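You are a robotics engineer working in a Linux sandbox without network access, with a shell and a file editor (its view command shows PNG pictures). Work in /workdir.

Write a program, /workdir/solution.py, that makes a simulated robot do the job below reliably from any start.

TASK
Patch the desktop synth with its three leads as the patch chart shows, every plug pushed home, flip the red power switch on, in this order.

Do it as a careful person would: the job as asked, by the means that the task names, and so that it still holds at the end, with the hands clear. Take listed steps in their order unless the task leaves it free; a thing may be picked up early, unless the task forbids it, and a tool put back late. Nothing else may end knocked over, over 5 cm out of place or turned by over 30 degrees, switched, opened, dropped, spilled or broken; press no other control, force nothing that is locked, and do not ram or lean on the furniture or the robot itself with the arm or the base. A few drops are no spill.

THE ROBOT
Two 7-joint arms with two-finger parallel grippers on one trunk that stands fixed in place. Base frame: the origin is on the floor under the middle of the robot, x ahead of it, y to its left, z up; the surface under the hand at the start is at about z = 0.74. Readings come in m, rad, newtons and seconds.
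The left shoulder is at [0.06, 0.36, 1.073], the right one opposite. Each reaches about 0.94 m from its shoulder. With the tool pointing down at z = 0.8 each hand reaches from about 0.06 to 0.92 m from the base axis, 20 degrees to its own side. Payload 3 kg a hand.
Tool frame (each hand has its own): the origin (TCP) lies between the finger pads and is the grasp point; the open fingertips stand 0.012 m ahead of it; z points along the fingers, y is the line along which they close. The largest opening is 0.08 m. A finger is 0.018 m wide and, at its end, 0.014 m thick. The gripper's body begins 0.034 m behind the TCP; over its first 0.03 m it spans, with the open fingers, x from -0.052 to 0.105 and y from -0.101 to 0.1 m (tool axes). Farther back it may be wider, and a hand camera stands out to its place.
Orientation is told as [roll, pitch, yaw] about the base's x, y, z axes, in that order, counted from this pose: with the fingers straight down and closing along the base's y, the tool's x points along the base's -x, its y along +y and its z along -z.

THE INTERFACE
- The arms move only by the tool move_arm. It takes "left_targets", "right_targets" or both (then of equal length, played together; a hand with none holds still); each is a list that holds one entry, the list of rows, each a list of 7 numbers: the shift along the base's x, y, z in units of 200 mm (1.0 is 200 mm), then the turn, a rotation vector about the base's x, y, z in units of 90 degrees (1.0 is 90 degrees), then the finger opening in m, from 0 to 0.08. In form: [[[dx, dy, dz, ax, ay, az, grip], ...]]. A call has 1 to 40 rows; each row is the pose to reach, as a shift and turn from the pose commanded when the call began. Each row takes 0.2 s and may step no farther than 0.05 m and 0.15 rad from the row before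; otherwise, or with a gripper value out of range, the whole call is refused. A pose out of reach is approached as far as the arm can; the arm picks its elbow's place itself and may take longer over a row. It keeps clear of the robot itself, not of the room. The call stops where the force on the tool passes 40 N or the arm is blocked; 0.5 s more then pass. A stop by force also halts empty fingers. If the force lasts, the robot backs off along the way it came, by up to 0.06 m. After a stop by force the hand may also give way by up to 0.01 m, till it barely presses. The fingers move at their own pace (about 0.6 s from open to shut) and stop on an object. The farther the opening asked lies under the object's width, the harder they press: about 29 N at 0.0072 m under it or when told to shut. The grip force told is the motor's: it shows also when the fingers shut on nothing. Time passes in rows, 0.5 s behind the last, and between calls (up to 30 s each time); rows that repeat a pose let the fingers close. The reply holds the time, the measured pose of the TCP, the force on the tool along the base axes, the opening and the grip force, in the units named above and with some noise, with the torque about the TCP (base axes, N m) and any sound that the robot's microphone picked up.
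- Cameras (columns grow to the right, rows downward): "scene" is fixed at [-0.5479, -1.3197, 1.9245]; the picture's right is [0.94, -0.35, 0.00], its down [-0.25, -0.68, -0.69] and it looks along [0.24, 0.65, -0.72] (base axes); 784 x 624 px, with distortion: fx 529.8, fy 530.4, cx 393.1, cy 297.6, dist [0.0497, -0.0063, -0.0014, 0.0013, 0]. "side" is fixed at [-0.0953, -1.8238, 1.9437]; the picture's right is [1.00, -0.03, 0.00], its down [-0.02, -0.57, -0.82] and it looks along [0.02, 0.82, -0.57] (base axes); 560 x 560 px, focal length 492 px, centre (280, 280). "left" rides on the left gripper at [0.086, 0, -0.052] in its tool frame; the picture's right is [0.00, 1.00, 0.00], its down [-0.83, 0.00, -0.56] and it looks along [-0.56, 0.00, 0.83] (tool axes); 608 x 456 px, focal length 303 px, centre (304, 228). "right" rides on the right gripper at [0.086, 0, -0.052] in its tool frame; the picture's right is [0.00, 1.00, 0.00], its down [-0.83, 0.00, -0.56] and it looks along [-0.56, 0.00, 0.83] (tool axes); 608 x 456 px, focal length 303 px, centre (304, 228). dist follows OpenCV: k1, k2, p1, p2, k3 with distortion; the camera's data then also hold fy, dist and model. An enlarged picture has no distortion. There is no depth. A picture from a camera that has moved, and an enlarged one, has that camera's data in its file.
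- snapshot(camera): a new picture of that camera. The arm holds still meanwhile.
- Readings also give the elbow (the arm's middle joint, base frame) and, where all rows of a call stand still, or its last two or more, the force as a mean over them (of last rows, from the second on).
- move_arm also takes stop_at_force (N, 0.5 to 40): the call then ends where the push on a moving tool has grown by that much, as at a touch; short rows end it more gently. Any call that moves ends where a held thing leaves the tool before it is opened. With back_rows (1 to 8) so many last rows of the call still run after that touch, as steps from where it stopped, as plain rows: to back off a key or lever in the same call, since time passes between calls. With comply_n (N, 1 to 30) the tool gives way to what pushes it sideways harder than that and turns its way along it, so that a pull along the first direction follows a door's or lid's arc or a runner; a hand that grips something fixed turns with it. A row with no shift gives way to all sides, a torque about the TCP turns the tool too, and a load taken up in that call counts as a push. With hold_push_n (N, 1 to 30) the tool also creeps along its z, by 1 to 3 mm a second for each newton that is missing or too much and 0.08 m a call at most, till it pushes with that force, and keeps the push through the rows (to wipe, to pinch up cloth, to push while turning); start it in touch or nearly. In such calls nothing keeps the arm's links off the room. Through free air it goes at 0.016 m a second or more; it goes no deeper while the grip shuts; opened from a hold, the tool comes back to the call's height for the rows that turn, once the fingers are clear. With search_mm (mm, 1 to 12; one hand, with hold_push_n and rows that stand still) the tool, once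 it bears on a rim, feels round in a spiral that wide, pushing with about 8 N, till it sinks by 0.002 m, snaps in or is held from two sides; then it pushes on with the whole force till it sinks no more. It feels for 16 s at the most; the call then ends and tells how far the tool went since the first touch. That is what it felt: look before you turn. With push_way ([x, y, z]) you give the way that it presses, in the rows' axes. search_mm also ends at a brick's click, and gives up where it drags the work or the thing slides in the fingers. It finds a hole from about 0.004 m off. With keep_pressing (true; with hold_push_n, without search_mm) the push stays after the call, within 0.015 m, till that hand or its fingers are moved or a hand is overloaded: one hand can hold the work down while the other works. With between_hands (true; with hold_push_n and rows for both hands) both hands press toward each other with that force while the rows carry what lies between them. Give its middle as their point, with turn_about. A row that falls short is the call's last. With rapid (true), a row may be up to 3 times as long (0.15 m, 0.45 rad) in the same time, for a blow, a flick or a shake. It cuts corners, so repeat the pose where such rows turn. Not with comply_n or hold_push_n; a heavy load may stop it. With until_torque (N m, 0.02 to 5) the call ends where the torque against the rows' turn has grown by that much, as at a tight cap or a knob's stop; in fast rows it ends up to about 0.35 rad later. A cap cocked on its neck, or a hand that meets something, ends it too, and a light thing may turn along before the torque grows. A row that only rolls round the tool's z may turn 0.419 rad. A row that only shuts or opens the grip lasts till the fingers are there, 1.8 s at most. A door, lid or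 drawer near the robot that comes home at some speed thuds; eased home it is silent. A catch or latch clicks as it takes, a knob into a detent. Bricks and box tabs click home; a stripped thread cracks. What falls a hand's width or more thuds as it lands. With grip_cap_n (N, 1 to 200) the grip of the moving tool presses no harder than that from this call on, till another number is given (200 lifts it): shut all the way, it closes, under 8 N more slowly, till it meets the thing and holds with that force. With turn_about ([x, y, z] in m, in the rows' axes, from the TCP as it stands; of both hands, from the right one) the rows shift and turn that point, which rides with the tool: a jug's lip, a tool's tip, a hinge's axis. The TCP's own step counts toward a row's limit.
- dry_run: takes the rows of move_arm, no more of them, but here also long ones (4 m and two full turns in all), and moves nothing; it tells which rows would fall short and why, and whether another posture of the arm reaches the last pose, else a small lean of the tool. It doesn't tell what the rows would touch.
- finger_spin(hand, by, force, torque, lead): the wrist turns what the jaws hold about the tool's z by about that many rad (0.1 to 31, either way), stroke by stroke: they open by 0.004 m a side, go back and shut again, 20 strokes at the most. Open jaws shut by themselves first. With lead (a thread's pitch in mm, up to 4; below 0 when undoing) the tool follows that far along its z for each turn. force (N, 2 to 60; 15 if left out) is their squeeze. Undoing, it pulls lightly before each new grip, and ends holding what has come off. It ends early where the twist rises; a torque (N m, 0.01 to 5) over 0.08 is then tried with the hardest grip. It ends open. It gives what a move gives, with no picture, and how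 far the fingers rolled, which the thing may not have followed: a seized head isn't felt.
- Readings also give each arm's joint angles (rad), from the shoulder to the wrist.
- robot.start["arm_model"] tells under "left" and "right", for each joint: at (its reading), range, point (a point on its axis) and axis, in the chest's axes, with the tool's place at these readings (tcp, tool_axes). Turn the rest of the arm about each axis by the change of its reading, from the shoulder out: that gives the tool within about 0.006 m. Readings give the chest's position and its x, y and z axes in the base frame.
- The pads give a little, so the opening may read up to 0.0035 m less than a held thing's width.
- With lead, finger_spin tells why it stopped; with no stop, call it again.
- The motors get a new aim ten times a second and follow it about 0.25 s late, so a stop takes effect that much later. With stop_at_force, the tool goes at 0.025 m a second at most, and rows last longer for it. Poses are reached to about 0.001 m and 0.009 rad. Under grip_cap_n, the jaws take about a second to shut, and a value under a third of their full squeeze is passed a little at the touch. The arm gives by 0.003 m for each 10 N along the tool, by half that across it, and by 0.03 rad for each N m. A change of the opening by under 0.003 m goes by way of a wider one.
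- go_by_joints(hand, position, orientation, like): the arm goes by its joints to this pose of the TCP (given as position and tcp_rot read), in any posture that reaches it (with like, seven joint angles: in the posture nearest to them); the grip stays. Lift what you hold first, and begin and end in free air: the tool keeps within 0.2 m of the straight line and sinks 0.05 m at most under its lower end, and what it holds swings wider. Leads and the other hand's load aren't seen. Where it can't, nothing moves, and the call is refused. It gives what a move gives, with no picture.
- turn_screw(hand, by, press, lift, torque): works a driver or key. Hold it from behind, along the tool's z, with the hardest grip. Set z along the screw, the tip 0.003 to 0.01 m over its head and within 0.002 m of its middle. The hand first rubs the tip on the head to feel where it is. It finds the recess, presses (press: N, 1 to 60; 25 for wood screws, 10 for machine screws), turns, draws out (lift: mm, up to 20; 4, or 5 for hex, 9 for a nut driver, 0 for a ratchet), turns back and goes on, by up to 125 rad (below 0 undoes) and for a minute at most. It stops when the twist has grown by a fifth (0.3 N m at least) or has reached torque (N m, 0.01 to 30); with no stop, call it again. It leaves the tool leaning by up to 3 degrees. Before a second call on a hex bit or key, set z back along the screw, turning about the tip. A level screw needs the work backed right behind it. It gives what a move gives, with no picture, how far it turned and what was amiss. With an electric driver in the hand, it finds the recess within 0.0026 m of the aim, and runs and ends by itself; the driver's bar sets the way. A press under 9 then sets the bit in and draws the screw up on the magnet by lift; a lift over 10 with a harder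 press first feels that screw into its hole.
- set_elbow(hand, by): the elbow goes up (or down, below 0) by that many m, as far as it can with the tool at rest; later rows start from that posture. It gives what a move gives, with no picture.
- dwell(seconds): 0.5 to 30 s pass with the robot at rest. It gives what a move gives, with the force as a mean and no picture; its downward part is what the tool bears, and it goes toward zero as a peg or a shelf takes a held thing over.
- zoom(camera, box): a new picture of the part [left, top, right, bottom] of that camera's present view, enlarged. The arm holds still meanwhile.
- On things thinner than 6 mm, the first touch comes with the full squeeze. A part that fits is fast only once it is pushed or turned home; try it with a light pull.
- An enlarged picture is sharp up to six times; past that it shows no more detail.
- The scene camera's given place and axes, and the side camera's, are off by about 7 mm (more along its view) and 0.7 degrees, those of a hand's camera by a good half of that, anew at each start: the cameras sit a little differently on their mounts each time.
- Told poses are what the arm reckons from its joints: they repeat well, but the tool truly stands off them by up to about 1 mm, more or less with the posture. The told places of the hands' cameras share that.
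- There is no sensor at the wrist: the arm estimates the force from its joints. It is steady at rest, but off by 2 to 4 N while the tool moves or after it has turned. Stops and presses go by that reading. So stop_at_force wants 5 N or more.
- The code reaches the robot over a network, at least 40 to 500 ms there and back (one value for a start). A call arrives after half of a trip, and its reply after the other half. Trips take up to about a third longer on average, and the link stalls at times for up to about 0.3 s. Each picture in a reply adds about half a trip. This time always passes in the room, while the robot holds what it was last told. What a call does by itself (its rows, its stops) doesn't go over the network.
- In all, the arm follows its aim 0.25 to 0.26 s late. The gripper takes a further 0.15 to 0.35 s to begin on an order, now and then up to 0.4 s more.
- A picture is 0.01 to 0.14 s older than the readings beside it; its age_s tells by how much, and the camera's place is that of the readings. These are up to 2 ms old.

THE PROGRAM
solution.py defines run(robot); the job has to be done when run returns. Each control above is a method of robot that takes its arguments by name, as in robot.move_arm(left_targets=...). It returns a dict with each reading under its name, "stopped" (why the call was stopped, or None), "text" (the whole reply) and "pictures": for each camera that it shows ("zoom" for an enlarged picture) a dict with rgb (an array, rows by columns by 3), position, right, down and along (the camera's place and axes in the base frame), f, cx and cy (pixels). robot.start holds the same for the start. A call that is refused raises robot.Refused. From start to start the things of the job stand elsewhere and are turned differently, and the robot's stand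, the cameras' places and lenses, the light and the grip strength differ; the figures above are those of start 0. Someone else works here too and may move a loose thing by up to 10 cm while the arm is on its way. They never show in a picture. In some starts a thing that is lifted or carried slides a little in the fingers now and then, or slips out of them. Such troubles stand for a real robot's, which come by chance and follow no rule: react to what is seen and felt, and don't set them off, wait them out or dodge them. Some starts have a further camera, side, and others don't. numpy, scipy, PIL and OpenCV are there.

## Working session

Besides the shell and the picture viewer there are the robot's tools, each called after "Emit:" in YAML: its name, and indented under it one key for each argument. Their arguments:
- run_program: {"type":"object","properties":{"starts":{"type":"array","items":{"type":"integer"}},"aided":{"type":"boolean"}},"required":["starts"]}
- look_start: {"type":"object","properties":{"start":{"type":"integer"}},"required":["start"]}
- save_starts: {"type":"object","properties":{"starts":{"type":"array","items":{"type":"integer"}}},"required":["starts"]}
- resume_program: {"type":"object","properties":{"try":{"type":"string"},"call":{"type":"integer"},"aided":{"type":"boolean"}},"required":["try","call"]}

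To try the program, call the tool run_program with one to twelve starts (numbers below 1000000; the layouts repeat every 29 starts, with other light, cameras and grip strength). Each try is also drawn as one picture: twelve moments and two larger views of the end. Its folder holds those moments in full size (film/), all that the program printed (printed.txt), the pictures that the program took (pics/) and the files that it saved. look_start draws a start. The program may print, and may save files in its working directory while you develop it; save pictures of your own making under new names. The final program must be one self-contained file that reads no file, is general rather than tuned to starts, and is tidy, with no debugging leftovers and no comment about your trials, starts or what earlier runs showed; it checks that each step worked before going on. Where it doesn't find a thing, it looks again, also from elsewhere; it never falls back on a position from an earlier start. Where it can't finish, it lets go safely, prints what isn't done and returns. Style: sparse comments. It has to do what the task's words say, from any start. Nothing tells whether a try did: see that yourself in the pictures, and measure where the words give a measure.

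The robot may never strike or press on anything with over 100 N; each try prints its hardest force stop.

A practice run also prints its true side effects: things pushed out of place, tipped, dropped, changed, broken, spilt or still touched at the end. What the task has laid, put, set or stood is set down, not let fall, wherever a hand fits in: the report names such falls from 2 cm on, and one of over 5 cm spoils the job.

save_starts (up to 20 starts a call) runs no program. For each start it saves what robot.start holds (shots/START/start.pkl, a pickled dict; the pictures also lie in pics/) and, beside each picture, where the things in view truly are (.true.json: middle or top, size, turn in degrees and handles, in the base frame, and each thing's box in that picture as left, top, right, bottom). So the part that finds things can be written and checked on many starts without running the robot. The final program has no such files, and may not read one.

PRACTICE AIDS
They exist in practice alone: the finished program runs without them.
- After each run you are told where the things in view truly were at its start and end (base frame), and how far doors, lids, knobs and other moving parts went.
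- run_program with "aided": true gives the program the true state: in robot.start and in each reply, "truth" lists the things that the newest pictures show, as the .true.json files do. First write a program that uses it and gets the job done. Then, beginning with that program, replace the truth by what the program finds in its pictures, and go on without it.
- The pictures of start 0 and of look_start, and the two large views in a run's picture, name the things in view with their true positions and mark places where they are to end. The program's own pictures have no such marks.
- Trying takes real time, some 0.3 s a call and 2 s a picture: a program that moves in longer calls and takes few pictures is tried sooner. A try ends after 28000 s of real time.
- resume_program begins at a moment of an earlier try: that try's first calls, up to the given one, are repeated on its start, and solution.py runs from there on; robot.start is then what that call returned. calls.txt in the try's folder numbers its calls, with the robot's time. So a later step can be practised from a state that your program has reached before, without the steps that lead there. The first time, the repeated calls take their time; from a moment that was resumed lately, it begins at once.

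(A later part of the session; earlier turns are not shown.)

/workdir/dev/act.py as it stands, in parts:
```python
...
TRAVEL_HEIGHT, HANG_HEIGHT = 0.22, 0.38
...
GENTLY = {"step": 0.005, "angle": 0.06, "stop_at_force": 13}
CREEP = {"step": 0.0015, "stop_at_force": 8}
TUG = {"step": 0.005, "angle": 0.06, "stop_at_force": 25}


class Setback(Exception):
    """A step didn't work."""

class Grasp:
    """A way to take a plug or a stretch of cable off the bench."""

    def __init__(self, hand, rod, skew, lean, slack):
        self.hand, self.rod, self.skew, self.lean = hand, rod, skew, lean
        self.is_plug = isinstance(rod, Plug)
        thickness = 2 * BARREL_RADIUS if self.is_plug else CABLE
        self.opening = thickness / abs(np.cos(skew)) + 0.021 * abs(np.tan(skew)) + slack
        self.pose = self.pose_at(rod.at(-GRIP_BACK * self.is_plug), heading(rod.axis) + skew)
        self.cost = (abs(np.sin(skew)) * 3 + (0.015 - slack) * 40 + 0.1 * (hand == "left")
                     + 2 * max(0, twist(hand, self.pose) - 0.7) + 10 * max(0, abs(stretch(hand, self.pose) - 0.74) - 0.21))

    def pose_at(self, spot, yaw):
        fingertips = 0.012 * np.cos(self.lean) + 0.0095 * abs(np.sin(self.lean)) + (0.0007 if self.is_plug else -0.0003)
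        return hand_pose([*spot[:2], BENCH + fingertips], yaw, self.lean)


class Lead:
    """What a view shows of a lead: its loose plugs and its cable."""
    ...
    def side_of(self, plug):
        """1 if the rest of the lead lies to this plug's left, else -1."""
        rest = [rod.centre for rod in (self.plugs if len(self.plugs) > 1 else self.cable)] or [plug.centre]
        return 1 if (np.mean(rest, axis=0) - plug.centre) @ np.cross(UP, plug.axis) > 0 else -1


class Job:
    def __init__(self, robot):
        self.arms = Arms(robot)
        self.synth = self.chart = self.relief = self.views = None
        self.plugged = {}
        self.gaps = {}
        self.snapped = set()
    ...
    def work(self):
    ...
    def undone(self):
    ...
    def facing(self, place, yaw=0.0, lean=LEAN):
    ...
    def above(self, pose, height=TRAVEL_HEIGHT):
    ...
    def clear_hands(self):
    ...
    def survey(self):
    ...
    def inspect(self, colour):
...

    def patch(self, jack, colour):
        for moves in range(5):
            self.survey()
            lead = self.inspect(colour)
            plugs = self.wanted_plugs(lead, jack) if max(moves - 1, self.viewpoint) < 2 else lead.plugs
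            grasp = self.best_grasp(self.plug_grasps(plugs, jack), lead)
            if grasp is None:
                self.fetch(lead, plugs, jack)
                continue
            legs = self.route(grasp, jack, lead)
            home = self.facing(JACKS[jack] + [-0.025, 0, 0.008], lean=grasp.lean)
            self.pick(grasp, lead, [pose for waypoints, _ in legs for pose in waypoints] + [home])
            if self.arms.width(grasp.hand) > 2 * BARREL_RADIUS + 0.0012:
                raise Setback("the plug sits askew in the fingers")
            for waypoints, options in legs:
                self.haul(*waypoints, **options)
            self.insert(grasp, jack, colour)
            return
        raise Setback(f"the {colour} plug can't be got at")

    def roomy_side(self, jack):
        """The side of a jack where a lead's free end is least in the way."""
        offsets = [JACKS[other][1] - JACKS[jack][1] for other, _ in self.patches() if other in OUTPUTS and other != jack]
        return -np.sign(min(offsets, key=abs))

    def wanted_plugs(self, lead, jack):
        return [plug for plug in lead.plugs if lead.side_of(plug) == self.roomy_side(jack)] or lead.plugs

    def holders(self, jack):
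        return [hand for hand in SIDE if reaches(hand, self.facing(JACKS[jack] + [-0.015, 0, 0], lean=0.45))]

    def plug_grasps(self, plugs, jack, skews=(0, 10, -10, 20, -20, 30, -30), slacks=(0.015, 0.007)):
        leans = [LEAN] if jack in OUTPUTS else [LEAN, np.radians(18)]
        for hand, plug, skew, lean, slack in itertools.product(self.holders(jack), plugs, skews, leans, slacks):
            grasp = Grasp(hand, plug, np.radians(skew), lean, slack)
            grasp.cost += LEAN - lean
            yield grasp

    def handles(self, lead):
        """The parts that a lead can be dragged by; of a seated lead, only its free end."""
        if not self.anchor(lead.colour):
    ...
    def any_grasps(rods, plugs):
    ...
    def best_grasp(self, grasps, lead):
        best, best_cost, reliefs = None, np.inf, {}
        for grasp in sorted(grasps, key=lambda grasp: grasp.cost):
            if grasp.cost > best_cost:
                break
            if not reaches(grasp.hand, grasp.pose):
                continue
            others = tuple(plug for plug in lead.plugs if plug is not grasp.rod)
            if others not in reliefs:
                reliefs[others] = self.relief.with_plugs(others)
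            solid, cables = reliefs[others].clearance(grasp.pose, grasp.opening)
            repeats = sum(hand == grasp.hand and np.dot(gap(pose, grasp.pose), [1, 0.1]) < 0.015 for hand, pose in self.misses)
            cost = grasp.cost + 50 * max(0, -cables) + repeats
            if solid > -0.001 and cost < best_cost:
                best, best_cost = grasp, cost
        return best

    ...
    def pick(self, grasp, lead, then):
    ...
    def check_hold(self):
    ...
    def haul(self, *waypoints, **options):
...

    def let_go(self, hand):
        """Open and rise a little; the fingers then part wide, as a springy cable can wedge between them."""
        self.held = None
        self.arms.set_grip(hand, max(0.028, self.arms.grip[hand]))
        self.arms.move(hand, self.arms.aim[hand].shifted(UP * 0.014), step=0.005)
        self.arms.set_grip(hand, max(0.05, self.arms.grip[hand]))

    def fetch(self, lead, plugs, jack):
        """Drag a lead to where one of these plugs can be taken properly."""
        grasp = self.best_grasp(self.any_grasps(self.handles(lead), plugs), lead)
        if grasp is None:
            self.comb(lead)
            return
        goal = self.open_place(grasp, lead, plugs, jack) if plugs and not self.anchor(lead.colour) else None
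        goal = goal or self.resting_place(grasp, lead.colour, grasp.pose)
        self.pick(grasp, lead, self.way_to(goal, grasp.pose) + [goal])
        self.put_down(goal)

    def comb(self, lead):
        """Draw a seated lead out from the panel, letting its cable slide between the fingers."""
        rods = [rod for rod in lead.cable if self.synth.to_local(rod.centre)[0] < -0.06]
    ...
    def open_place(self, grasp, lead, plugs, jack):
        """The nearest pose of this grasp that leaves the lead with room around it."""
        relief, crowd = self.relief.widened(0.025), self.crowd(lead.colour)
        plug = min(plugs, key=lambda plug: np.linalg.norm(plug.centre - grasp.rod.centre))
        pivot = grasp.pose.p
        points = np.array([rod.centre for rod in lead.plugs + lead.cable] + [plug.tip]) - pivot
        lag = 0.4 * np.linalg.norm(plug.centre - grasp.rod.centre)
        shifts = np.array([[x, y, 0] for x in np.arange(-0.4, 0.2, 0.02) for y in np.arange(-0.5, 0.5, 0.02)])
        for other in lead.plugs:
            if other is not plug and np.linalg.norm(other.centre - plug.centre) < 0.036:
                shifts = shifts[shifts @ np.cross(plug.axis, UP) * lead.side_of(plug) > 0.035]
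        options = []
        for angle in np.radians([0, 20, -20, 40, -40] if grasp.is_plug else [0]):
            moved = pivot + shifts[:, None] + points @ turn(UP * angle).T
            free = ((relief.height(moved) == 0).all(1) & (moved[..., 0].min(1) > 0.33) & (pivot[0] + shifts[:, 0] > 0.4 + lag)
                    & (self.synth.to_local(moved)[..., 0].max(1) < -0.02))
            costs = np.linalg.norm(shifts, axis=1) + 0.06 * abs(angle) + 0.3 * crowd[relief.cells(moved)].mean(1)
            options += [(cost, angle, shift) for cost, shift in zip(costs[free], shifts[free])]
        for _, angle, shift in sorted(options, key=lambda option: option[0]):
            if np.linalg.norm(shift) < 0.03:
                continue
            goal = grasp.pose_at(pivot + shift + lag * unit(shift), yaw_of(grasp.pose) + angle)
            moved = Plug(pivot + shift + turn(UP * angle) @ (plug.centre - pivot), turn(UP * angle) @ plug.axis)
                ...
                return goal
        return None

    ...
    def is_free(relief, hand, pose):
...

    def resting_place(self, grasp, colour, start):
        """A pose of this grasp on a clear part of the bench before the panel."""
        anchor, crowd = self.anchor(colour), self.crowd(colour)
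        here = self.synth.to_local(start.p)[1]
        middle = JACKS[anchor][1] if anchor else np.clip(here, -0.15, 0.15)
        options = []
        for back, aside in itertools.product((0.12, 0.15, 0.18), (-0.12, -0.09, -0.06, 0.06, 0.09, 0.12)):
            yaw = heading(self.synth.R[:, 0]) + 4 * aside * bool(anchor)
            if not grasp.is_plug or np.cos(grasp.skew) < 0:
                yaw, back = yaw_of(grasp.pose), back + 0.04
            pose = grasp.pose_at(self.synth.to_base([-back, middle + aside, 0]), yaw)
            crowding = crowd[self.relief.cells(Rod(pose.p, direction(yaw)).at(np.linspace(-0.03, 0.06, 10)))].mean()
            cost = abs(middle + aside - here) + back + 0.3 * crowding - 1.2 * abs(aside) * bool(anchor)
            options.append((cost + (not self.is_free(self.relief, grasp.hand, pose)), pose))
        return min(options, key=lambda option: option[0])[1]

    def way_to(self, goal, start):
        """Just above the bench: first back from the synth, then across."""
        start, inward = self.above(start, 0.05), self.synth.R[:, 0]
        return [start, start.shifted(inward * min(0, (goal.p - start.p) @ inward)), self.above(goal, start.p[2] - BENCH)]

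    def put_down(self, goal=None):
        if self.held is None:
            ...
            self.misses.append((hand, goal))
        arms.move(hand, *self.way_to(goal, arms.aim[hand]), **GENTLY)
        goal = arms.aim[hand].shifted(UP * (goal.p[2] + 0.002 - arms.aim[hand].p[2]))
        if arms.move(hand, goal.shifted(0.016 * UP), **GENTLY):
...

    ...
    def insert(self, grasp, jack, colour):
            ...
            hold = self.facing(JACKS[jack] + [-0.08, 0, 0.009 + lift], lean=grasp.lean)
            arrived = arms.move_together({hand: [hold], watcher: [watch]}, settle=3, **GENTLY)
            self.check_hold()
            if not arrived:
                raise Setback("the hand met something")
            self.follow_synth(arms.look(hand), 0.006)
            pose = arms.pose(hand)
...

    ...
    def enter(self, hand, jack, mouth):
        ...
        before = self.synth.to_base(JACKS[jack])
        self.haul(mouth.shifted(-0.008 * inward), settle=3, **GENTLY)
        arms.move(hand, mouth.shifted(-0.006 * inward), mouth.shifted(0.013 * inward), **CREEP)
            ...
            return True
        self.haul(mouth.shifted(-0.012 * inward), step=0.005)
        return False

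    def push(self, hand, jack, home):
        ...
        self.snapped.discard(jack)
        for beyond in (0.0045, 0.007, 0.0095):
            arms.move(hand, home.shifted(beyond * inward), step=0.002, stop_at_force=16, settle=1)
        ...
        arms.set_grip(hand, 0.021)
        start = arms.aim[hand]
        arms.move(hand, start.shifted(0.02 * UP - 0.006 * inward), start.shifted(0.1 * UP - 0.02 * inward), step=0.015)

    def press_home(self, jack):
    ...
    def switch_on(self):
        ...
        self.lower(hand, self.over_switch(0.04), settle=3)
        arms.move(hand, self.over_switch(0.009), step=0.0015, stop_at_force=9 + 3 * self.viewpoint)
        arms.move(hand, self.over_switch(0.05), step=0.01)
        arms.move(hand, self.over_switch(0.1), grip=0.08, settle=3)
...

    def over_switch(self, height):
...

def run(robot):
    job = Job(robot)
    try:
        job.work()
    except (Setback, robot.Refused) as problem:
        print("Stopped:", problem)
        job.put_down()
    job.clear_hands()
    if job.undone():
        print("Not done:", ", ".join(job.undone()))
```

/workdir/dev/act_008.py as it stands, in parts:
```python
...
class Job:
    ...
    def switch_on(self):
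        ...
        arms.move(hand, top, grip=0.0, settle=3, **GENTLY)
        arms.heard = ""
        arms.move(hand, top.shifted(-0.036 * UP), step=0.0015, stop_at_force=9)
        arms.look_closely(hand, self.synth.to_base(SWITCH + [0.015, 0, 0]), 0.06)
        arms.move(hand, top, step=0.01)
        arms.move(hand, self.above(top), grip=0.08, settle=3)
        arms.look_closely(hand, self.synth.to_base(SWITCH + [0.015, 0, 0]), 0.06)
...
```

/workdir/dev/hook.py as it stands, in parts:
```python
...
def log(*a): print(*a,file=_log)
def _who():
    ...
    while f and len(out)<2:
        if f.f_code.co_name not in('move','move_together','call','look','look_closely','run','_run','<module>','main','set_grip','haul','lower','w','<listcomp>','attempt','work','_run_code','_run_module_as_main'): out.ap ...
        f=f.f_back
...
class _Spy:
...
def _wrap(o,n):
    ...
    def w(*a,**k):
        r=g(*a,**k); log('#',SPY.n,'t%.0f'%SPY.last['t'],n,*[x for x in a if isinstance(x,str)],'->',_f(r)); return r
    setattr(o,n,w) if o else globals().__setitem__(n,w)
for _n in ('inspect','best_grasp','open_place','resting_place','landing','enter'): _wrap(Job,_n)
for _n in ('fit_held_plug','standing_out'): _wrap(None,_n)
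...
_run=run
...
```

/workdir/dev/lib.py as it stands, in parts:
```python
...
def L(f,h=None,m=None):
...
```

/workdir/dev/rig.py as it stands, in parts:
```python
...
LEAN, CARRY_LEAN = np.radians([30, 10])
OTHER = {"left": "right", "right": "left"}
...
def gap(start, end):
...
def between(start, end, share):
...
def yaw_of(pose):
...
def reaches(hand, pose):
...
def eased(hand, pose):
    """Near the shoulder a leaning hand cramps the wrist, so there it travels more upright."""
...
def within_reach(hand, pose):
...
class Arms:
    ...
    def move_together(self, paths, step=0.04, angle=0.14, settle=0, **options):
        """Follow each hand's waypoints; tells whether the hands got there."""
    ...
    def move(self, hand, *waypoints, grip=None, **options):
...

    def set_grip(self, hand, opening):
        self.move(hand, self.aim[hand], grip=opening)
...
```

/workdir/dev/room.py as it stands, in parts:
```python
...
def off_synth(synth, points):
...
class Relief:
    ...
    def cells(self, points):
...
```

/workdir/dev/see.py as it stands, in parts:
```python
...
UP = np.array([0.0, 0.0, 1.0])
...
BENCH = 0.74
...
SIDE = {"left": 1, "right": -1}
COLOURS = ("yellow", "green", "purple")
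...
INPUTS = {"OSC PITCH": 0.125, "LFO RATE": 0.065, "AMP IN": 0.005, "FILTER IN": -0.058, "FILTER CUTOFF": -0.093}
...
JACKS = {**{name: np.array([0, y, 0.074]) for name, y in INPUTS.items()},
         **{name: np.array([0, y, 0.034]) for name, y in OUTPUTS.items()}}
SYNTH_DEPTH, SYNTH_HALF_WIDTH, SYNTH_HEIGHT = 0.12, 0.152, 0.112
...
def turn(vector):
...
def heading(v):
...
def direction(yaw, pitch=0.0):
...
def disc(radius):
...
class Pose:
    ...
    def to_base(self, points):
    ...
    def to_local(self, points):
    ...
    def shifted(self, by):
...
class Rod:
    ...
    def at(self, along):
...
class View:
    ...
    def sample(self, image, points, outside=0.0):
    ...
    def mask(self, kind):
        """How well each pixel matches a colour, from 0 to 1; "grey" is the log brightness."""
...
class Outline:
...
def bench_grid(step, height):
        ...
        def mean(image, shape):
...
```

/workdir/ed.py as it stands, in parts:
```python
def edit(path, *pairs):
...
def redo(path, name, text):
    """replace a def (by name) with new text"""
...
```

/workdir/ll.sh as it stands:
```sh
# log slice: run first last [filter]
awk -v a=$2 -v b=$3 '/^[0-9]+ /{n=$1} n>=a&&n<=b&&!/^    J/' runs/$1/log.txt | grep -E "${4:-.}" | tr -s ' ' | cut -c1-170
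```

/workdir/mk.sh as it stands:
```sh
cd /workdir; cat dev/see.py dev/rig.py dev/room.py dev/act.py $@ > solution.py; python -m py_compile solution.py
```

```bash
cd /workdir && sh ll.sh 009_start9 246 253 | grep -vE 'T (green|purple)|!!' | cut -c1-130; sh ll.sh 009_start9 272 276 | grep -vE 'T (green|purple)' | cut -c1-130; echo; sh ll.sh 009_start4 58 64 | grep -vE 'T (yellow|purple)|!!' | cut -c1-130; echo; sh ll.sh 009_start2 105 106 | cut -c1-100;  for s in 2 4 5 11; do grep -B3 'heard: click' runs/009_start$s/log.txt | grep -E '^[0-9]+ t' | tail -1|tr -s ' '; done; grep -h -A1 'fit_held' runs/009_start9/log.txt | tail -2 | cut -c1-100;  python sh.py a 3 0.7 runs/009_start9/p{246,249}.pkl runs/009_start2/p104.pkl
```

```text
246 zoom right measure<insert
# 246 t535 fit_held_plug yellow -> P[-67, -57, 95]0/0 1.289608
247 t538 enter<insert l [580.9 28.5 822.3] [ -0.2 -30.1 -30.3] F [0.1, 0.2, 0.5] w12.5
 T yellow [([0.602, 0.018, 0.813], -30.0, 0), ([0.71, 0.131, 0.774], -30.0, 0)]
248 t542 enter<insert l [596.9 18.5 821.8] [ -0.1 -29.8 -30.5] F [-5.5, 4.8, 1.5] w12.5
 T yellow [([0.618, 0.008, 0.813], -30.0, 1), ([0.71, 0.131, 0.774], -30.0, 0)]
249 snapshot right enter<insert
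# 249 t542 enter left FILTER IN -> True
250 t544 push<insert l [606.5 11.2 822.1] [ -0.2 -29.4 -30.3] F [-0.3, 1.1, 1.1] w12.5
 T yellow [([0.627, 0.001, 0.813], -30.0, 1), ([0.71, 0.13, 0.774], -29.0, 0)]
 T desktop [([0.724, 0.013, 0.797], -29.0, -90)]
251 t546 push<insert l [607.1 11.4 821.5] [ 0.2 -29.7 -30.4] F [1.1, 1.2, 1.8] w12.5
 T yellow [([0.628, 0.001, 0.813], -30.0, 2), ([0.71, 0.13, 0.774], -29.0, 0)]
252 t548 push<insert l [607.1 11.4 822.2] [ 0. -30.3 -30.7] F [-1.1, -1.5, 1.7] w12.5
 T yellow [([0.628, 0.001, 0.813], -30.0, 1), ([0.71, 0.13, 0.774], -29.0, 0)]
253 t548 push<insert l [607.1 11.4 822.3] [ 0. -30.2 -30.7] F [0.0, -1.3, 0.3] w12.5
272 t586 press_home l [609.4 11.1 845.1] [ 0.1 -30.1 -29.7] F [0.4, 0.3, 0.6] w21.5
273 t588 press_home l [610.4 10.3 819.5] [ 0.1 -29.9 -29.3] F [-0.5, 0.1, 0.0] w21.5
274 t589 press_home l [609.8 9.7 819.9] [ 0. -30. -29.5] F [-2.3, -1.6, -0.4] w12.9
275 t591 push<press_home l [618.9 4.5 820.1] [ 0.1 -29.7 -29.6] F [-13.6, 2.5, 1.5] w12.9
# 275 push<press_home !! ['heard: snap']
 T yellow [([0.637, -0.004, 0.814], -30.0, 0), ([0.71, 0.13, 0.774], -29.0, 0)]
276 t592 push<press_home l [618.9 4.5 820.2] [ 0.1 -29.6 -29.6] F [-1.7, -2.3, -0.8] w12.9

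58 zoom left measure<insert
# 58 t120 fit_held_plug green -> P[-68, 35, 54]0/0 1.4045683
59 t124 enter<insert r [638.1 64.9 783.5] [ 0.1 -30.1 -2.7] F [0.9, 1.6, -0.8] w12.6
 T green s [([0.658, 0.064, 0.774], -3.0, 0), ([0.619, -0.016, 0.747], -26.0, 0)]
60 t128 enter<insert r [657.9 64.5 783. ] [ -0.5 -29.9 -2.7] F [-1.7, -3.3, 1.2] w12.6
 T green s [([0.678, 0.063, 0.774], -3.0, 0), ([0.63, -0.026, 0.747], -31.0, 0)]
61 snapshot left enter<insert
# 61 t128 enter right LFO OUT -> True
62 t131 push<insert r [669. 64.3 782.9] [ -0.7 -29.7 -2.6] F [0.6, -0.7, -0.6] w12.6
 T green s [([0.689, 0.063, 0.774], -3.0, 0), ([0.635, -0.031, 0.747], -34.0, 0)]
63 t133 push<insert r [677.8 63.6 782.7] [ 0.3 -29.8 -2.7] F [-10.6, -3.1, 0.3] w12.6
 T green s [([0.698, 0.063, 0.774], -3.0, 1), ([0.639, -0.035, 0.747], -37.0, 0)]
64 t134 push<insert r [677.8 63.4 782.5] [ 0.5 -30.1 -2.6] F [2.9, -0.6, 0.0] w12.6
 T green s [([0.698, 0.062, 0.774], -3.0, 1), ([0.639, -0.035, 0.747], -37.0, 0)]

105 t214 straddle<pick l [620.4 198.7 767.7] [ 0.2 0.2 -6.3] F [0.9, 0.1, 0.5] w19.0
106 t217 straddle<pick l [621.1 198.1 757.8] [ 0.1 0.2 -6.3] F [-1.4, 1.2, 3.4] w19.1
# 106 straddle<pick !! ["stopped in row 10 (left hand): the force on the tool changed by as much as 
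 T purple [([0.659, 0.156, 0.754], -37.0, 17), ([0.673, 0.191, 0.749], -11.0, 5)]
262 t528 switch_on r [ 790.5 -182.2 873. ] [ -0.2 -23. -0.9] F [0.0, -0.7, 0.7] w0.0
244 t542 switch_on r [752.3 -83. 872.5] [ 0.1 -23.2 -2.6] F [0.6, 0.9, 1.2] w0.0
214 t435 switch_on r [ 756.2 -124. 873.4] [ -0.1 -23. -8.2] F [-0.3, 0.2, 0.5] w0.0
215 t432 switch_on r [ 706.8 -123.1 872.4] [ 0.2 -23. -4.5] F [0.7, 0.4, 0.3] w0.0
# 246 t535 fit_held_plug yellow -> P[-67, -57, 95]0/0 1.289608
247 t538 enter<insert l [580.9  28.5 822.3] [ -0.2 -30.1 -30.3] F [0.1, 0.2, 0.5] w12.5
```

View /workdir/v/a.png

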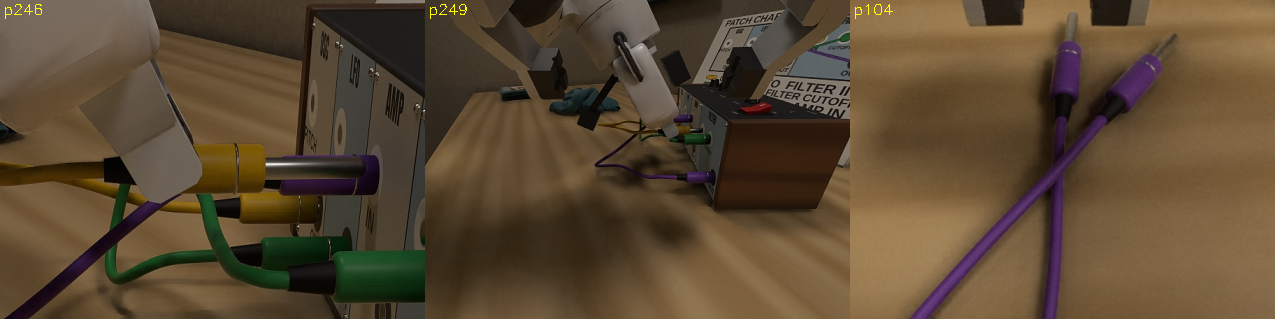

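```bash
cd /workdir && cp dev/act.py dev/act_009.py && python - <<'E'
from ed import *
edit('dev/rig.py','''    def set_grip(''','''    def ease(self, hand, *waypoints, force=7):
        """Move slowly; give up, with a little slack, where the hand is held back twice at one place."""
        for waypoint in waypoints:
            start, snags = self.aim[hand], []
            while not self.move(hand, waypoint, step=0.005, angle=0.06, stop_at_force=force):
                here = self.aim[hand]
                if not self.reply["stopped"]:
                    return False
                self.move(hand, between(here, start, 0.015 / max(0.015, np.dot(gap(here, start), [1, 0.05]))), step=0.008)
                if len(snags) > 3 or any(np.dot(gap(snag, here), [1, 0.05]) < 0.012 for snag in snags):
                    return False
                snags.append(here)
        return True

    def set_grip(''')
A='dev/act.py'
edit(A,'''
TUG = {"step": 0.005, "angle": 0.06, "stop_at_force": 25}''','',
'''class Grasp:''','''class Tangle(Exception):
    """A hand can't leave without dragging a lead along."""


class Grasp:''')
redo(A,'patch','''
    def patch(self, jack, colour):
        for moves in range(6):
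            self.survey()
            stray = self.stray_lead(colour) if moves + self.viewpoint < 2 else None
            if stray:
                self.fetch(stray, stray.plugs, jack)
                continue
            lead = self.inspect(colour)
            pinch = self.pinch(lead)
            if pinch:
                self.free(lead, pinch)
                continue
            plugs = self.wanted_plugs(lead, jack) if max(moves - 1, self.viewpoint) < 2 else lead.plugs
            grasp = self.best_grasp(self.plug_grasps(plugs, jack), lead)
            if grasp is None:
                self.fetch(lead, plugs, jack)
                continue
            self.bring(grasp, jack, lead)
            self.insert(grasp, jack, colour)
            return
        raise Setback(f"the {colour} plug can't be got at")

    def stray_lead(self, colour):
        """Another lead whose free end would be trapped once this one's loop is closed."""
        for jack, other in reversed(self.plugged.items()):
            if self.anchor(colour) and other != colour and list(self.plugged.values()).count(other) == 1:
                lead = self.inspect(other)
                ends = [end for plug in lead.plugs for end in (plug.centre, plug.tip)]
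                if any((self.synth.to_local(end) - JACKS[jack])[1] * self.roomy_side(jack) < 0 for end in ends):
                    return lead
        return None

    def pinch(self, lead):
        """The place where the synth stands on a loose lead, which then shows in two pieces; else None."""
        grid = bench_grid(0.002, 0.002)
        away = off_synth(self.synth, grid)
        cable = (lead.view.sample(lead.view.mask(lead.colour), grid) > 0.3) & (away > -0.004)
        _, labels, stats, _ = cv2.connectedComponentsWithStats(cv2.dilate(cable.astype(np.uint8), disc(1)))
        touching = cable & (away < 0.005) & (stats[labels, cv2.CC_STAT_AREA] > 60)
        if self.anchor(lead.colour) or len(np.unique(labels[touching])) < 2:
            return None
        return Rod(grid[touching].mean(0), -self.synth.R[:, 0])

    def free(self, lead, pinch):
        """Pull a lead out from under the synth while the other hand holds the synth down."""
        arms = self.arms
        hand = "left" if self.synth.to_local(pinch.centre)[1] > 0 else "right"
        helper, side = OTHER[hand], -SIDE[hand]
        grasp = self.best_grasp([g for g in self.any_grasps(self.handles(lead), [pinch]) if g.hand == hand], lead)
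        if grasp is None:
            raise Setback(f"the {lead.colour} lead is stuck under the synth")
        x, y, _ = self.synth.to_local(grasp.pose.p)
        start = grasp.pose.shifted(0.006 * UP)
        goal = start.shifted(pinch.axis * (x + 0.05 + 1.3 * np.linalg.norm(start.p - pinch.centre)))
        self.pick(grasp, lead, [goal])
        for across in np.linspace(np.clip(y + 0.17 * side, -0.08, 0.08), 0.14 * side, 8):
            press = self.facing([0.103, across, SYNTH_HEIGHT + 0.018], -0.7 * side, 0.3)
            if reaches(helper, press):
                break
        arms.move(helper, within_reach(helper, self.above(press)), grip=0.0)
        arms.ease(helper, press)
        arms.move(helper, arms.aim[helper], settle=10, hold_push_n=20, keep_pressing=True)
        arms.move(hand, start, goal, step=0.003, stop_at_force=22)
        arms.move(helper, arms.aim[helper].shifted(0.05 * UP), step=0.01)
        self.put_down(arms.aim[hand].shifted(-0.006 * UP))
''')
edit(A,'''            cost = grasp.cost + 50 * max(0, -cables) + repeats
''','''            cost = grasp.cost + 50 * max(0, -cables) + 4 * lead.underfoot(grasp) + repeats
''','''        return 1 if (np.mean(rest, axis=0) - plug.centre) @ np.cross(UP, plug.axis) > 0 else -1
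''','''        return 1 if (np.mean(rest, axis=0) - plug.centre) @ np.cross(UP, plug.axis) > 0 else -1

    def underfoot(self, grasp):
        """The share of the fingertips that would come down on some lead."""
        tips = grasp.pose.to_base([[x, way * (grasp.opening / 2 + y), 0.012] for x in np.linspace(-0.009, 0.009, 7)
                                   for y in np.linspace(0, 0.014, 6) for way in (1, -1)])
        tips[:, 2] = BENCH + 0.003
        return sum((self.view.sample(self.view.mask(colour), tips) > 0.5).mean() for colour in COLOURS)
''')
redo(A,'haul','''
    def check_haul(self, arrived):
        self.check_hold()
        if not arrived:
            raise Setback("the lead is caught")
''')
redo(A,'let_go','''
    def let_go(self, hand):
        """Open and rise a little; the fingers then part wide, as a springy cable can wedge between them."""
        self.held = None
        self.arms.set_grip(hand, max(0.028, self.arms.grip[hand]))
        self.arms.move(hand, self.arms.aim[hand].shifted(UP * 0.014), step=0.005)
        self.arms.set_grip(hand, max(0.04, self.arms.grip[hand]))
        self.withdraw(hand)

    def withdraw(self, hand):
        """Lift the empty hand; a cable that is hooked over a finger is slackened and shaken off."""
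        arms, low = self.arms, self.arms.aim[hand]
        slack = self.synth.R[:, 0] * np.clip(-0.1 - self.synth.to_local(low.p)[0], 0, 0.06)
        for aside in (0.025, -0.025, 0.05, -0.05):
            if arms.ease(hand, eased(hand, self.above(arms.aim[hand]))) or not arms.reply["stopped"]:
                return
            loose = self.above(low, 0.05).shifted(slack)
            arms.ease(hand, loose, loose.shifted(aside * low.R[:, 1]))
        raise Tangle(f"a cable is hooked on the {hand} hand")
''')
edit(A,'''        for other in lead.plugs:
            if other is not plug and np.linalg.norm(other.centre - plug.centre) < 0.036:
                shifts = shifts[shifts @ np.cross(plug.axis, UP) * lead.side_of(plug) > 0.035]
''','''        apart = np.cross(plug.axis, UP) * lead.side_of(plug)
        if any(0 < np.linalg.norm(other.centre - plug.centre) < 0.036 for other in lead.plugs):
            shifts = shifts[shifts @ apart > 0.035]
''','''            costs = np.linalg.norm(shifts, axis=1) + 0.06 * abs(angle) + 0.3 * crowd[relief.cells(moved)].mean(1)
''','''            crossing = np.clip((0.05 * turn(UP * angle) @ plug.axis - shifts) @ apart, 0, 0.04) * grasp.is_plug
            costs = np.linalg.norm(shifts, axis=1) + 0.06 * abs(angle) + 3 * crossing + 0.3 * crowd[relief.cells(moved)].mean(1)
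''')
redo(A,'resting_place','''
    def resting_place(self, grasp, colour, start):
        """A pose of this grasp on a clear part of the bench, with the plug turned toward the panel if possible."""
        anchor, crowd = self.anchor(colour), self.crowd(colour)
        here = self.synth.to_local(start.p)[1]
        middle, side = (JACKS[anchor][1], self.roomy_side(anchor)) if anchor else (np.clip(here, -0.15, 0.15), 0)
        options = []
        for back, aside, share in itertools.product((0.12, 0.15, 0.18), (-0.12, -0.09, -0.06, 0.06, 0.09, 0.12),
                                                    (1, 0.5, 0) if grasp.is_plug else (0,)):
            wanted = heading(self.synth.R[:, 0]) + 4 * aside * abs(side)
            yaw = yaw_of(start) + share * (wanted - heading(direction(yaw_of(start) - grasp.skew)))
            pose = grasp.pose_at(self.synth.to_base([-back - 0.04 * (1 - share), middle + aside, 0]), yaw)
            crowding = crowd[self.relief.cells(Rod(pose.p, direction(yaw - grasp.skew)).at(np.linspace(-0.03, 0.06, 10)))].mean()
            cost = abs(middle + aside - here) + back + 0.3 * crowding - 1.2 * aside * side + (aside * side < 0) - 0.2 * share
            options.append((cost + 2 * (not self.is_free(self.relief, grasp.hand, pose)) + 9 * (abs(yaw) > 2.8), pose))
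        return min(options, key=lambda option: option[0])[1]
''')
redo(A,'way_to','''
    def way_to(self, goal, start):
        """Just above the leads: first back from the synth, then across."""
        start, inward = self.above(start, 0.11 if set(self.plugged) & set(INPUTS) else 0.055), self.synth.R[:, 0]
        return [start, start.shifted(inward * min(0, (goal.p - start.p) @ inward)), self.above(goal, start.p[2] - BENCH)]
''')
edit(A,'''        arms.move(hand, *self.way_to(goal, arms.aim[hand]), **GENTLY)
''','''        arms.ease(hand, *self.way_to(goal, arms.aim[hand]))
''')
redo(A,'route','''
    def bring(self, grasp, jack, lead):
        outward, approach = self.route(grasp, jack, lead)
        self.pick(grasp, lead, outward + approach + [self.facing(JACKS[jack] + [-0.025, 0, 0.008], lean=grasp.lean)])
        for waypoint in outward:
            self.check_haul(self.arms.ease(grasp.hand, waypoint))
        self.check_haul(self.arms.move(grasp.hand, *approach, step=0.01, angle=0.1, settle=2))

    def route(self, grasp, jack, lead):
        """The way from the bench to the air before a jack: the part on which the lead may catch, and the rest."""
        hand, start, goal = grasp.hand, grasp.pose, JACKS[jack][1]
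        x, y, _ = self.synth.to_local(start.p)
        inward = self.synth.R[:, 0]
        arrival = self.facing([-0.1, goal, 0.15])
        if self.anchor(lead.colour):
            back = start.shifted(inward * np.clip(-0.09 - x, -0.04, 0))
            return [back.shifted(UP * 0.02), eased(hand, self.above(back, 0.14)), arrival], [arrival]
        lifted = self.above(start, 0.055)
        back = eased(hand, lifted.shifted(inward * min(-0.01, -0.13 - x) + 0.018 * UP))
        landing = self.landing(jack, lead.side_of(grasp.rod))
        crossing = any(min(y, landing) < JACKS[other][1] < max(y, landing) for other in self.plugged)
        # Over other leads the free end has to hang clear.
        height = HANG_HEIGHT if crossing else 0.16
        over = [within_reach(hand, self.facing([-0.14, across, height], lean=CARRY_LEAN)) for across in (y, landing)]
        return [lifted, back, *over], [within_reach(hand, self.facing([-0.11, landing, min(height, 0.25)])), arrival]
''')
edit(A,'''            arrived = arms.move_together({hand: [hold], watcher: [watch]}, settle=3, **GENTLY)
            self.check_hold()
            if not arrived:
                raise Setback("the hand met something")
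''','''            self.check_haul(arms.move_together({hand: [hold], watcher: [watch]}, settle=3, **GENTLY))
''',"self.haul(mouth.shifted(-0.008 * inward), settle=3, **GENTLY)","self.check_haul(arms.move(hand, mouth.shifted(-0.008 * inward), settle=3, **GENTLY))",
"self.haul(mouth.shifted(-0.012 * inward), step=0.005)","self.check_haul(arms.move(hand, mouth.shifted(-0.012 * inward), step=0.005))",
'''        for beyond in (0.0045''','''        for _ in range(2):
            if arms.move(hand, home.shifted(-0.004 * inward), step=0.002, stop_at_force=10):
                break
            # A fresh grip lets a binding plug line itself up.
            arms.set_grip(hand, 0.018)
            arms.set_grip(hand, 0.0)
        for beyond in (0.0045''',
'''        start = arms.aim[hand]
        arms.move(hand, start.shifted(0.02 * UP - 0.006 * inward), start.shifted(0.1 * UP - 0.02 * inward), step=0.015)
''','''        arms.ease(hand, arms.aim[hand].shifted(0.04 * UP - 0.014 * inward))
        self.withdraw(hand)
''',
'''        arms.move(hand, self.over_switch(0.009), step=0.0015, stop_at_force=9 + 3 * self.viewpoint)
''','''        arms.heard = ""
        for height in np.arange(0.019, 0.008, -0.0015):
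            if not arms.move(hand, self.over_switch(height), **CREEP) or "click" in arms.heard:
                break
''')
redo(A,'run','''
def run(robot):
    job = Job(robot)
    try:
        try:
            job.work()
        except (Setback, robot.Refused) as problem:
            print("Stopped:", problem)
            job.put_down()
        job.clear_hands()
    except Tangle as problem:
        print("Stopped:", problem)
    if job.undone():
        print("Not done:", ", ".join(job.undone()))
''')
edit('dev/hook.py',"'haul','lower'","'check_haul','ease','lower'","'landing','enter')","'landing','enter','pinch','stray_lead')",
"r=g(*a,**k); log(","r=g(*a,**k)\n        if r is None and n in('pinch','stray_lead'): return r\n        log(")
E
cat > dev/resume.py <<'E'

# ---- resume hook: RUN, START, UPTO, FIRST are set before
def run(robot):
    global SPY
    import glob,types
    st=_pk.load(open(f'/workdir/shots/{START%29}/start.pkl','rb'))
    SPY=_Spy(robot); SPY.start={**st,**{k:v for k,v in robot.start.items() if k!='pictures'}}; SPY.last=SPY.start; SPY.n=UPTO
    def study(J):
        J.chart=dict(yellow=('OSC OUT','FILTER IN'),green=('LFO OUT','FILTER CUTOFF'),purple=('FILTER OUT','AMP IN'))
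        for f in sorted(glob.glob(f'/workdir/runs/{RUN}/p[0-9]*.pkl')):
            if int(f[-7:-4])>UPTO: break
            d=_pk.load(open(f,'rb')); J.arms.mount[d['hand']]=d['mount']
            if d['synth']: J.synth=Pose(*d['synth']); J.plugged=d['plugged']
        J.snapped=set(J.plugged); J.gaps=dict.fromkeys(J.plugged,0)
        FIRST(J)
    Job.study_chart=study; Job.calibrate=lambda s,h:None
    try: _run(SPY)
    except Exception: log('#',_tb.format_exc()); raise
E
cat > dev/t8.py <<'E'
exec(open('dev/lib.py').read())
J=Job.__new__(Job)
for f in sorted(glob.glob('runs/00[789]*/p*.pkl')):
    d=pickle.load(open(f,'rb'))
    if not d.get('who','').startswith('inspect'): continue
    v=L(f); J.synth=Pose(*d['synth']); J.plugged=d['plugged']
    for c in COLOURS:
        l=Lead.__new__(Lead); l.view=v; l.colour=c
        p=J.pinch(l)
        if p: print(f,c,J.synth.to_local(p.centre)*1000)
E
python dev/t8.py
echo "RUN,START,UPTO='009_start3',3,205
def FIRST(J): J.withdraw('left')" > dev/r.py; sh mk.sh dev/hook.py dev/r.py dev/resume.py; sed -n 205,208p runs/009_start3/calls.txt | cut -c1-150
```

```text
runs/007_start9/p025.pkl green [   4.7 -139.4    4.5]
runs/007_start9/p038.pkl green [   2.6 -137.1    4.4]
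runs/007_start9/p054.pkl green [   0.3 -137.5    1.8]
runs/007_start9/p059.pkl green [  -0.1 -137.6    2.2]
runs/007_start9/p064.pkl green [  -0.3 -138.2    2.2]
runs/007_start9/p069.pkl green [  -0.4 -137.7    2.4]
runs/007_start9/p074.pkl green [  -0.2 -138.2    2.2]
runs/007_start9/p079.pkl green [  -0.  -138.3    2.1]
runs/007_start9/p084.pkl green [  -0.1 -135.3    4.7]
runs/008_start9/p029.pkl green [   3.9 -138.4    4.2]
runs/008_start9/p047.pkl green [   3.3 -137.9    4.2]
runs/009_start3/p119.pkl purple [ 21.2 147.9   1.9]
runs/009_start9/p024.pkl green [   5.5 -140.1    4.3]
runs/009_start9/p041.pkl green [   5.  -139.2    4.3]
205 442.9 s move_arm
206 445.1 s move_arm
207 448.0 s move_arm
208 448.2 s snapshot
```

```bash
cd /workdir && ls && cat mk.sh && wc -l dev/*.py && cat dev/r.py dev/resume.py dev/hook.py
```

```text
__pycache__
dev
ed.py
jl.sh
key.sh
ll.sh
mk.sh
mont.py
pics
runs
sh.py
shots
solution.py
start0
tr.py
v
cd /workdir; cat dev/see.py dev/rig.py dev/room.py dev/act.py $@ > solution.py; python -m py_compile solution.py
   741 dev/act.py
   603 dev/act_008.py
   661 dev/act_009.py
    52 dev/base0.py
    22 dev/e1.py
    28 dev/e2.py
    16 dev/e3.py
    24 dev/e4.py
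    61 dev/e5.py
    67 dev/hook.py
    31 dev/k1.py
    32 dev/k2.py
    21 dev/k3.py
    26 dev/k4.py
    20 dev/lib.py
    28 dev/m1.py
    48 dev/m2.py
    23 dev/m3.py
     2 dev/r.py
    18 dev/resume.py
   229 dev/rig.py
    91 dev/room.py
   519 dev/see.py
   459 dev/see_v1.py
    25 dev/t1.py
    34 dev/t2.py
    23 dev/t3.py
    13 dev/t4.py
    15 dev/t5.py
    12 dev/t6.py
    18 dev/t7.py
    10 dev/t8.py
    16 dev/t9.py
  3988 total
RUN,START,UPTO='009_start3',3,205
def FIRST(J): J.withdraw('left')

# ---- resume hook: RUN, START, UPTO, FIRST are set before
def run(robot):
    global SPY
    import glob,types
    st=_pk.load(open(f'/workdir/shots/{START%29}/start.pkl','rb'))
    SPY=_Spy(robot); SPY.start={**st,**{k:v for k,v in robot.start.items() if k!='pictures'}}; SPY.last=SPY.start; SPY.n=UPTO
    def study(J):
        J.chart=dict(yellow=('OSC OUT','FILTER IN'),green=('LFO OUT','FILTER CUTOFF'),purple=('FILTER OUT','AMP IN'))
        for f in sorted(glob.glob(f'/workdir/runs/{RUN}/p[0-9]*.pkl')):
            if int(f[-7:-4])>UPTO: break
            d=_pk.load(open(f,'rb')); J.arms.mount[d['hand']]=d['mount']
            if d['synth']: J.synth=Pose(*d['synth']); J.plugged=d['plugged']
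        J.snapped=set(J.plugged); J.gaps=dict.fromkeys(J.plugged,0)
        FIRST(J)
    Job.study_chart=study; Job.calibrate=lambda s,h:None
    try: _run(SPY)
    except Exception: log('#',_tb.format_exc()); raise


# ---- development hooks
import pickle as _pk, sys as _sys, traceback as _tb
np.set_printoptions(precision=1,suppress=True,linewidth=220)
_log=open('log.txt','w',buffering=1)
def log(*a): print(*a,file=_log)
def _who():
    f=_sys._getframe(2); out=[]
    while f and len(out)<2:
        if f.f_code.co_name not in('move','move_together','call','look','look_closely','run','_run','<module>','main','set_grip','check_haul','ease','lower','w','<listcomp>','attempt','work','_run_code','_run_module_as_main'): out.append(f.f_code.co_name)
        f=f.f_back
    return '<'.join(out)
class _Spy:
    def __init__(s,r): s._r=r; s.start=r.start; s.Refused=r.Refused; s.n=0; s.last=r.start; s.truth=r.start.get('truth'); s.seen={}; s.job=None
    def __getattr__(s,name):
        def call(**kw):
            s.n+=1
            try: r=getattr(s._r,name)(**kw)
            except Exception as e: log('#',s.n,name,'REFUSED',e); raise
            s.truth=r.get('truth')
            if name in('snapshot','zoom'):
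                P=list(r['pictures'].values())[0]; h=kw['camera']; J=s.job
                _pk.dump(dict(pic=P,hand=h,mount=J.arms.mount.get(h),synth=J.synth and (J.synth.p,J.synth.R),plugged=dict(J.plugged),who=_who(),reply={'truth':s.truth},last={k:v for k,v in s.last.items() if k not in('pictures','truth')}),open(f'p{s.n:03d}.pkl','wb'))
                log(s.n,name,h,_who())
            elif 't' in r:
                s.last=r
                for h in [h for h in SIDE if h+'_targets' in kw or kw.get('hand')==h] or SIDE:
                    log(s.n,'t%.0f'%r['t'],_who(),h[0],np.array(r[h+'_position'])*1000,np.degrees(r[h+'_tcp_rot']),'F',r[h+'_ft_force'],'w%.1f'%(r[h+'_width']*1000))
                    log('    J',r[h+'_joint angles'])
                ex=[l[:150] for l in r['text'].split('\n') if not l.startswith(('left_','right_','chest','t:','left joints allow','right joints allow','head pan','stops so far'))]
                if ex: log('#',s.n,_who(),'!!',ex)
            else: log(s.n,name,r['text'])
            for k in [c+' synth plug' for c in COLOURS]+['desktop synth']:
                v=[(t['centre'],(t['yaw']+270)%360-180,t['tilt']-90) for t in s.truth or [] if t['name']==k]
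                if v and not all(x in s.seen.get(k,[]) for x in v): log('    T',k[:7],v); s.seen[k]=v
            return r
        return call
def _f(x):
    if isinstance(x,Grasp): return 'G(%s %s skew%.0f lean%.0f op%.0f c%.1f)'%(x.hand,_f(x.rod),np.degrees(x.skew),np.degrees(x.lean),x.opening*1000,x.cost)
    S=SPY.job.synth
    if isinstance(x,Rod): a=x.axis@S.R; return '%s%s%.0f/%.0f'%(type(x).__name__[0],(S.to_local(x.centre)*1000).round().astype(int).tolist(),np.degrees(heading(a)),np.degrees(np.arcsin(a[2])))
    if isinstance(x,Lead): return '%s %s cable%d'%(x.colour,[_f(p) for p in x.plugs],len(x.cable))
    if isinstance(x,Pose): return '%s%.0f'%((S.to_local(x.p)*1000).round().astype(int).tolist(),np.degrees(yaw_of(x)-heading(S.R[:,0])))
    if isinstance(x,float): return '%.4f'%x
    if isinstance(x,tuple): return ' '.join(map(_f,x))
    return str(x)
def _wrap(o,n):
    g=getattr(o,n) if o else globals()[n]
    def w(*a,**k):
        r=g(*a,**k)
        if r is None and n in('pinch','stray_lead'): return r
        log('#',SPY.n,'t%.0f'%SPY.last['t'],n,*[x for x in a if isinstance(x,str)],'->',_f(r)); return r
    setattr(o,n,w) if o else globals().__setitem__(n,w)
for _n in ('inspect','best_grasp','open_place','resting_place','landing','enter','pinch','stray_lead'): _wrap(Job,_n)
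for _n in ('fit_held_plug','standing_out'): _wrap(None,_n)
def _si(self,m): Exception.__init__(self,m); log('#',SPY.n,'SETBACK',m,_who())
Setback.__init__=_si
_init=Job.__init__
def _i(self,robot): _init(self,robot); robot.job=self
Job.__init__=_i
_run=run
def run(robot):
    global SPY
    SPY=_Spy(robot)
    try: _run(SPY)
    except Exception: log('#',_tb.format_exc()); raise
```

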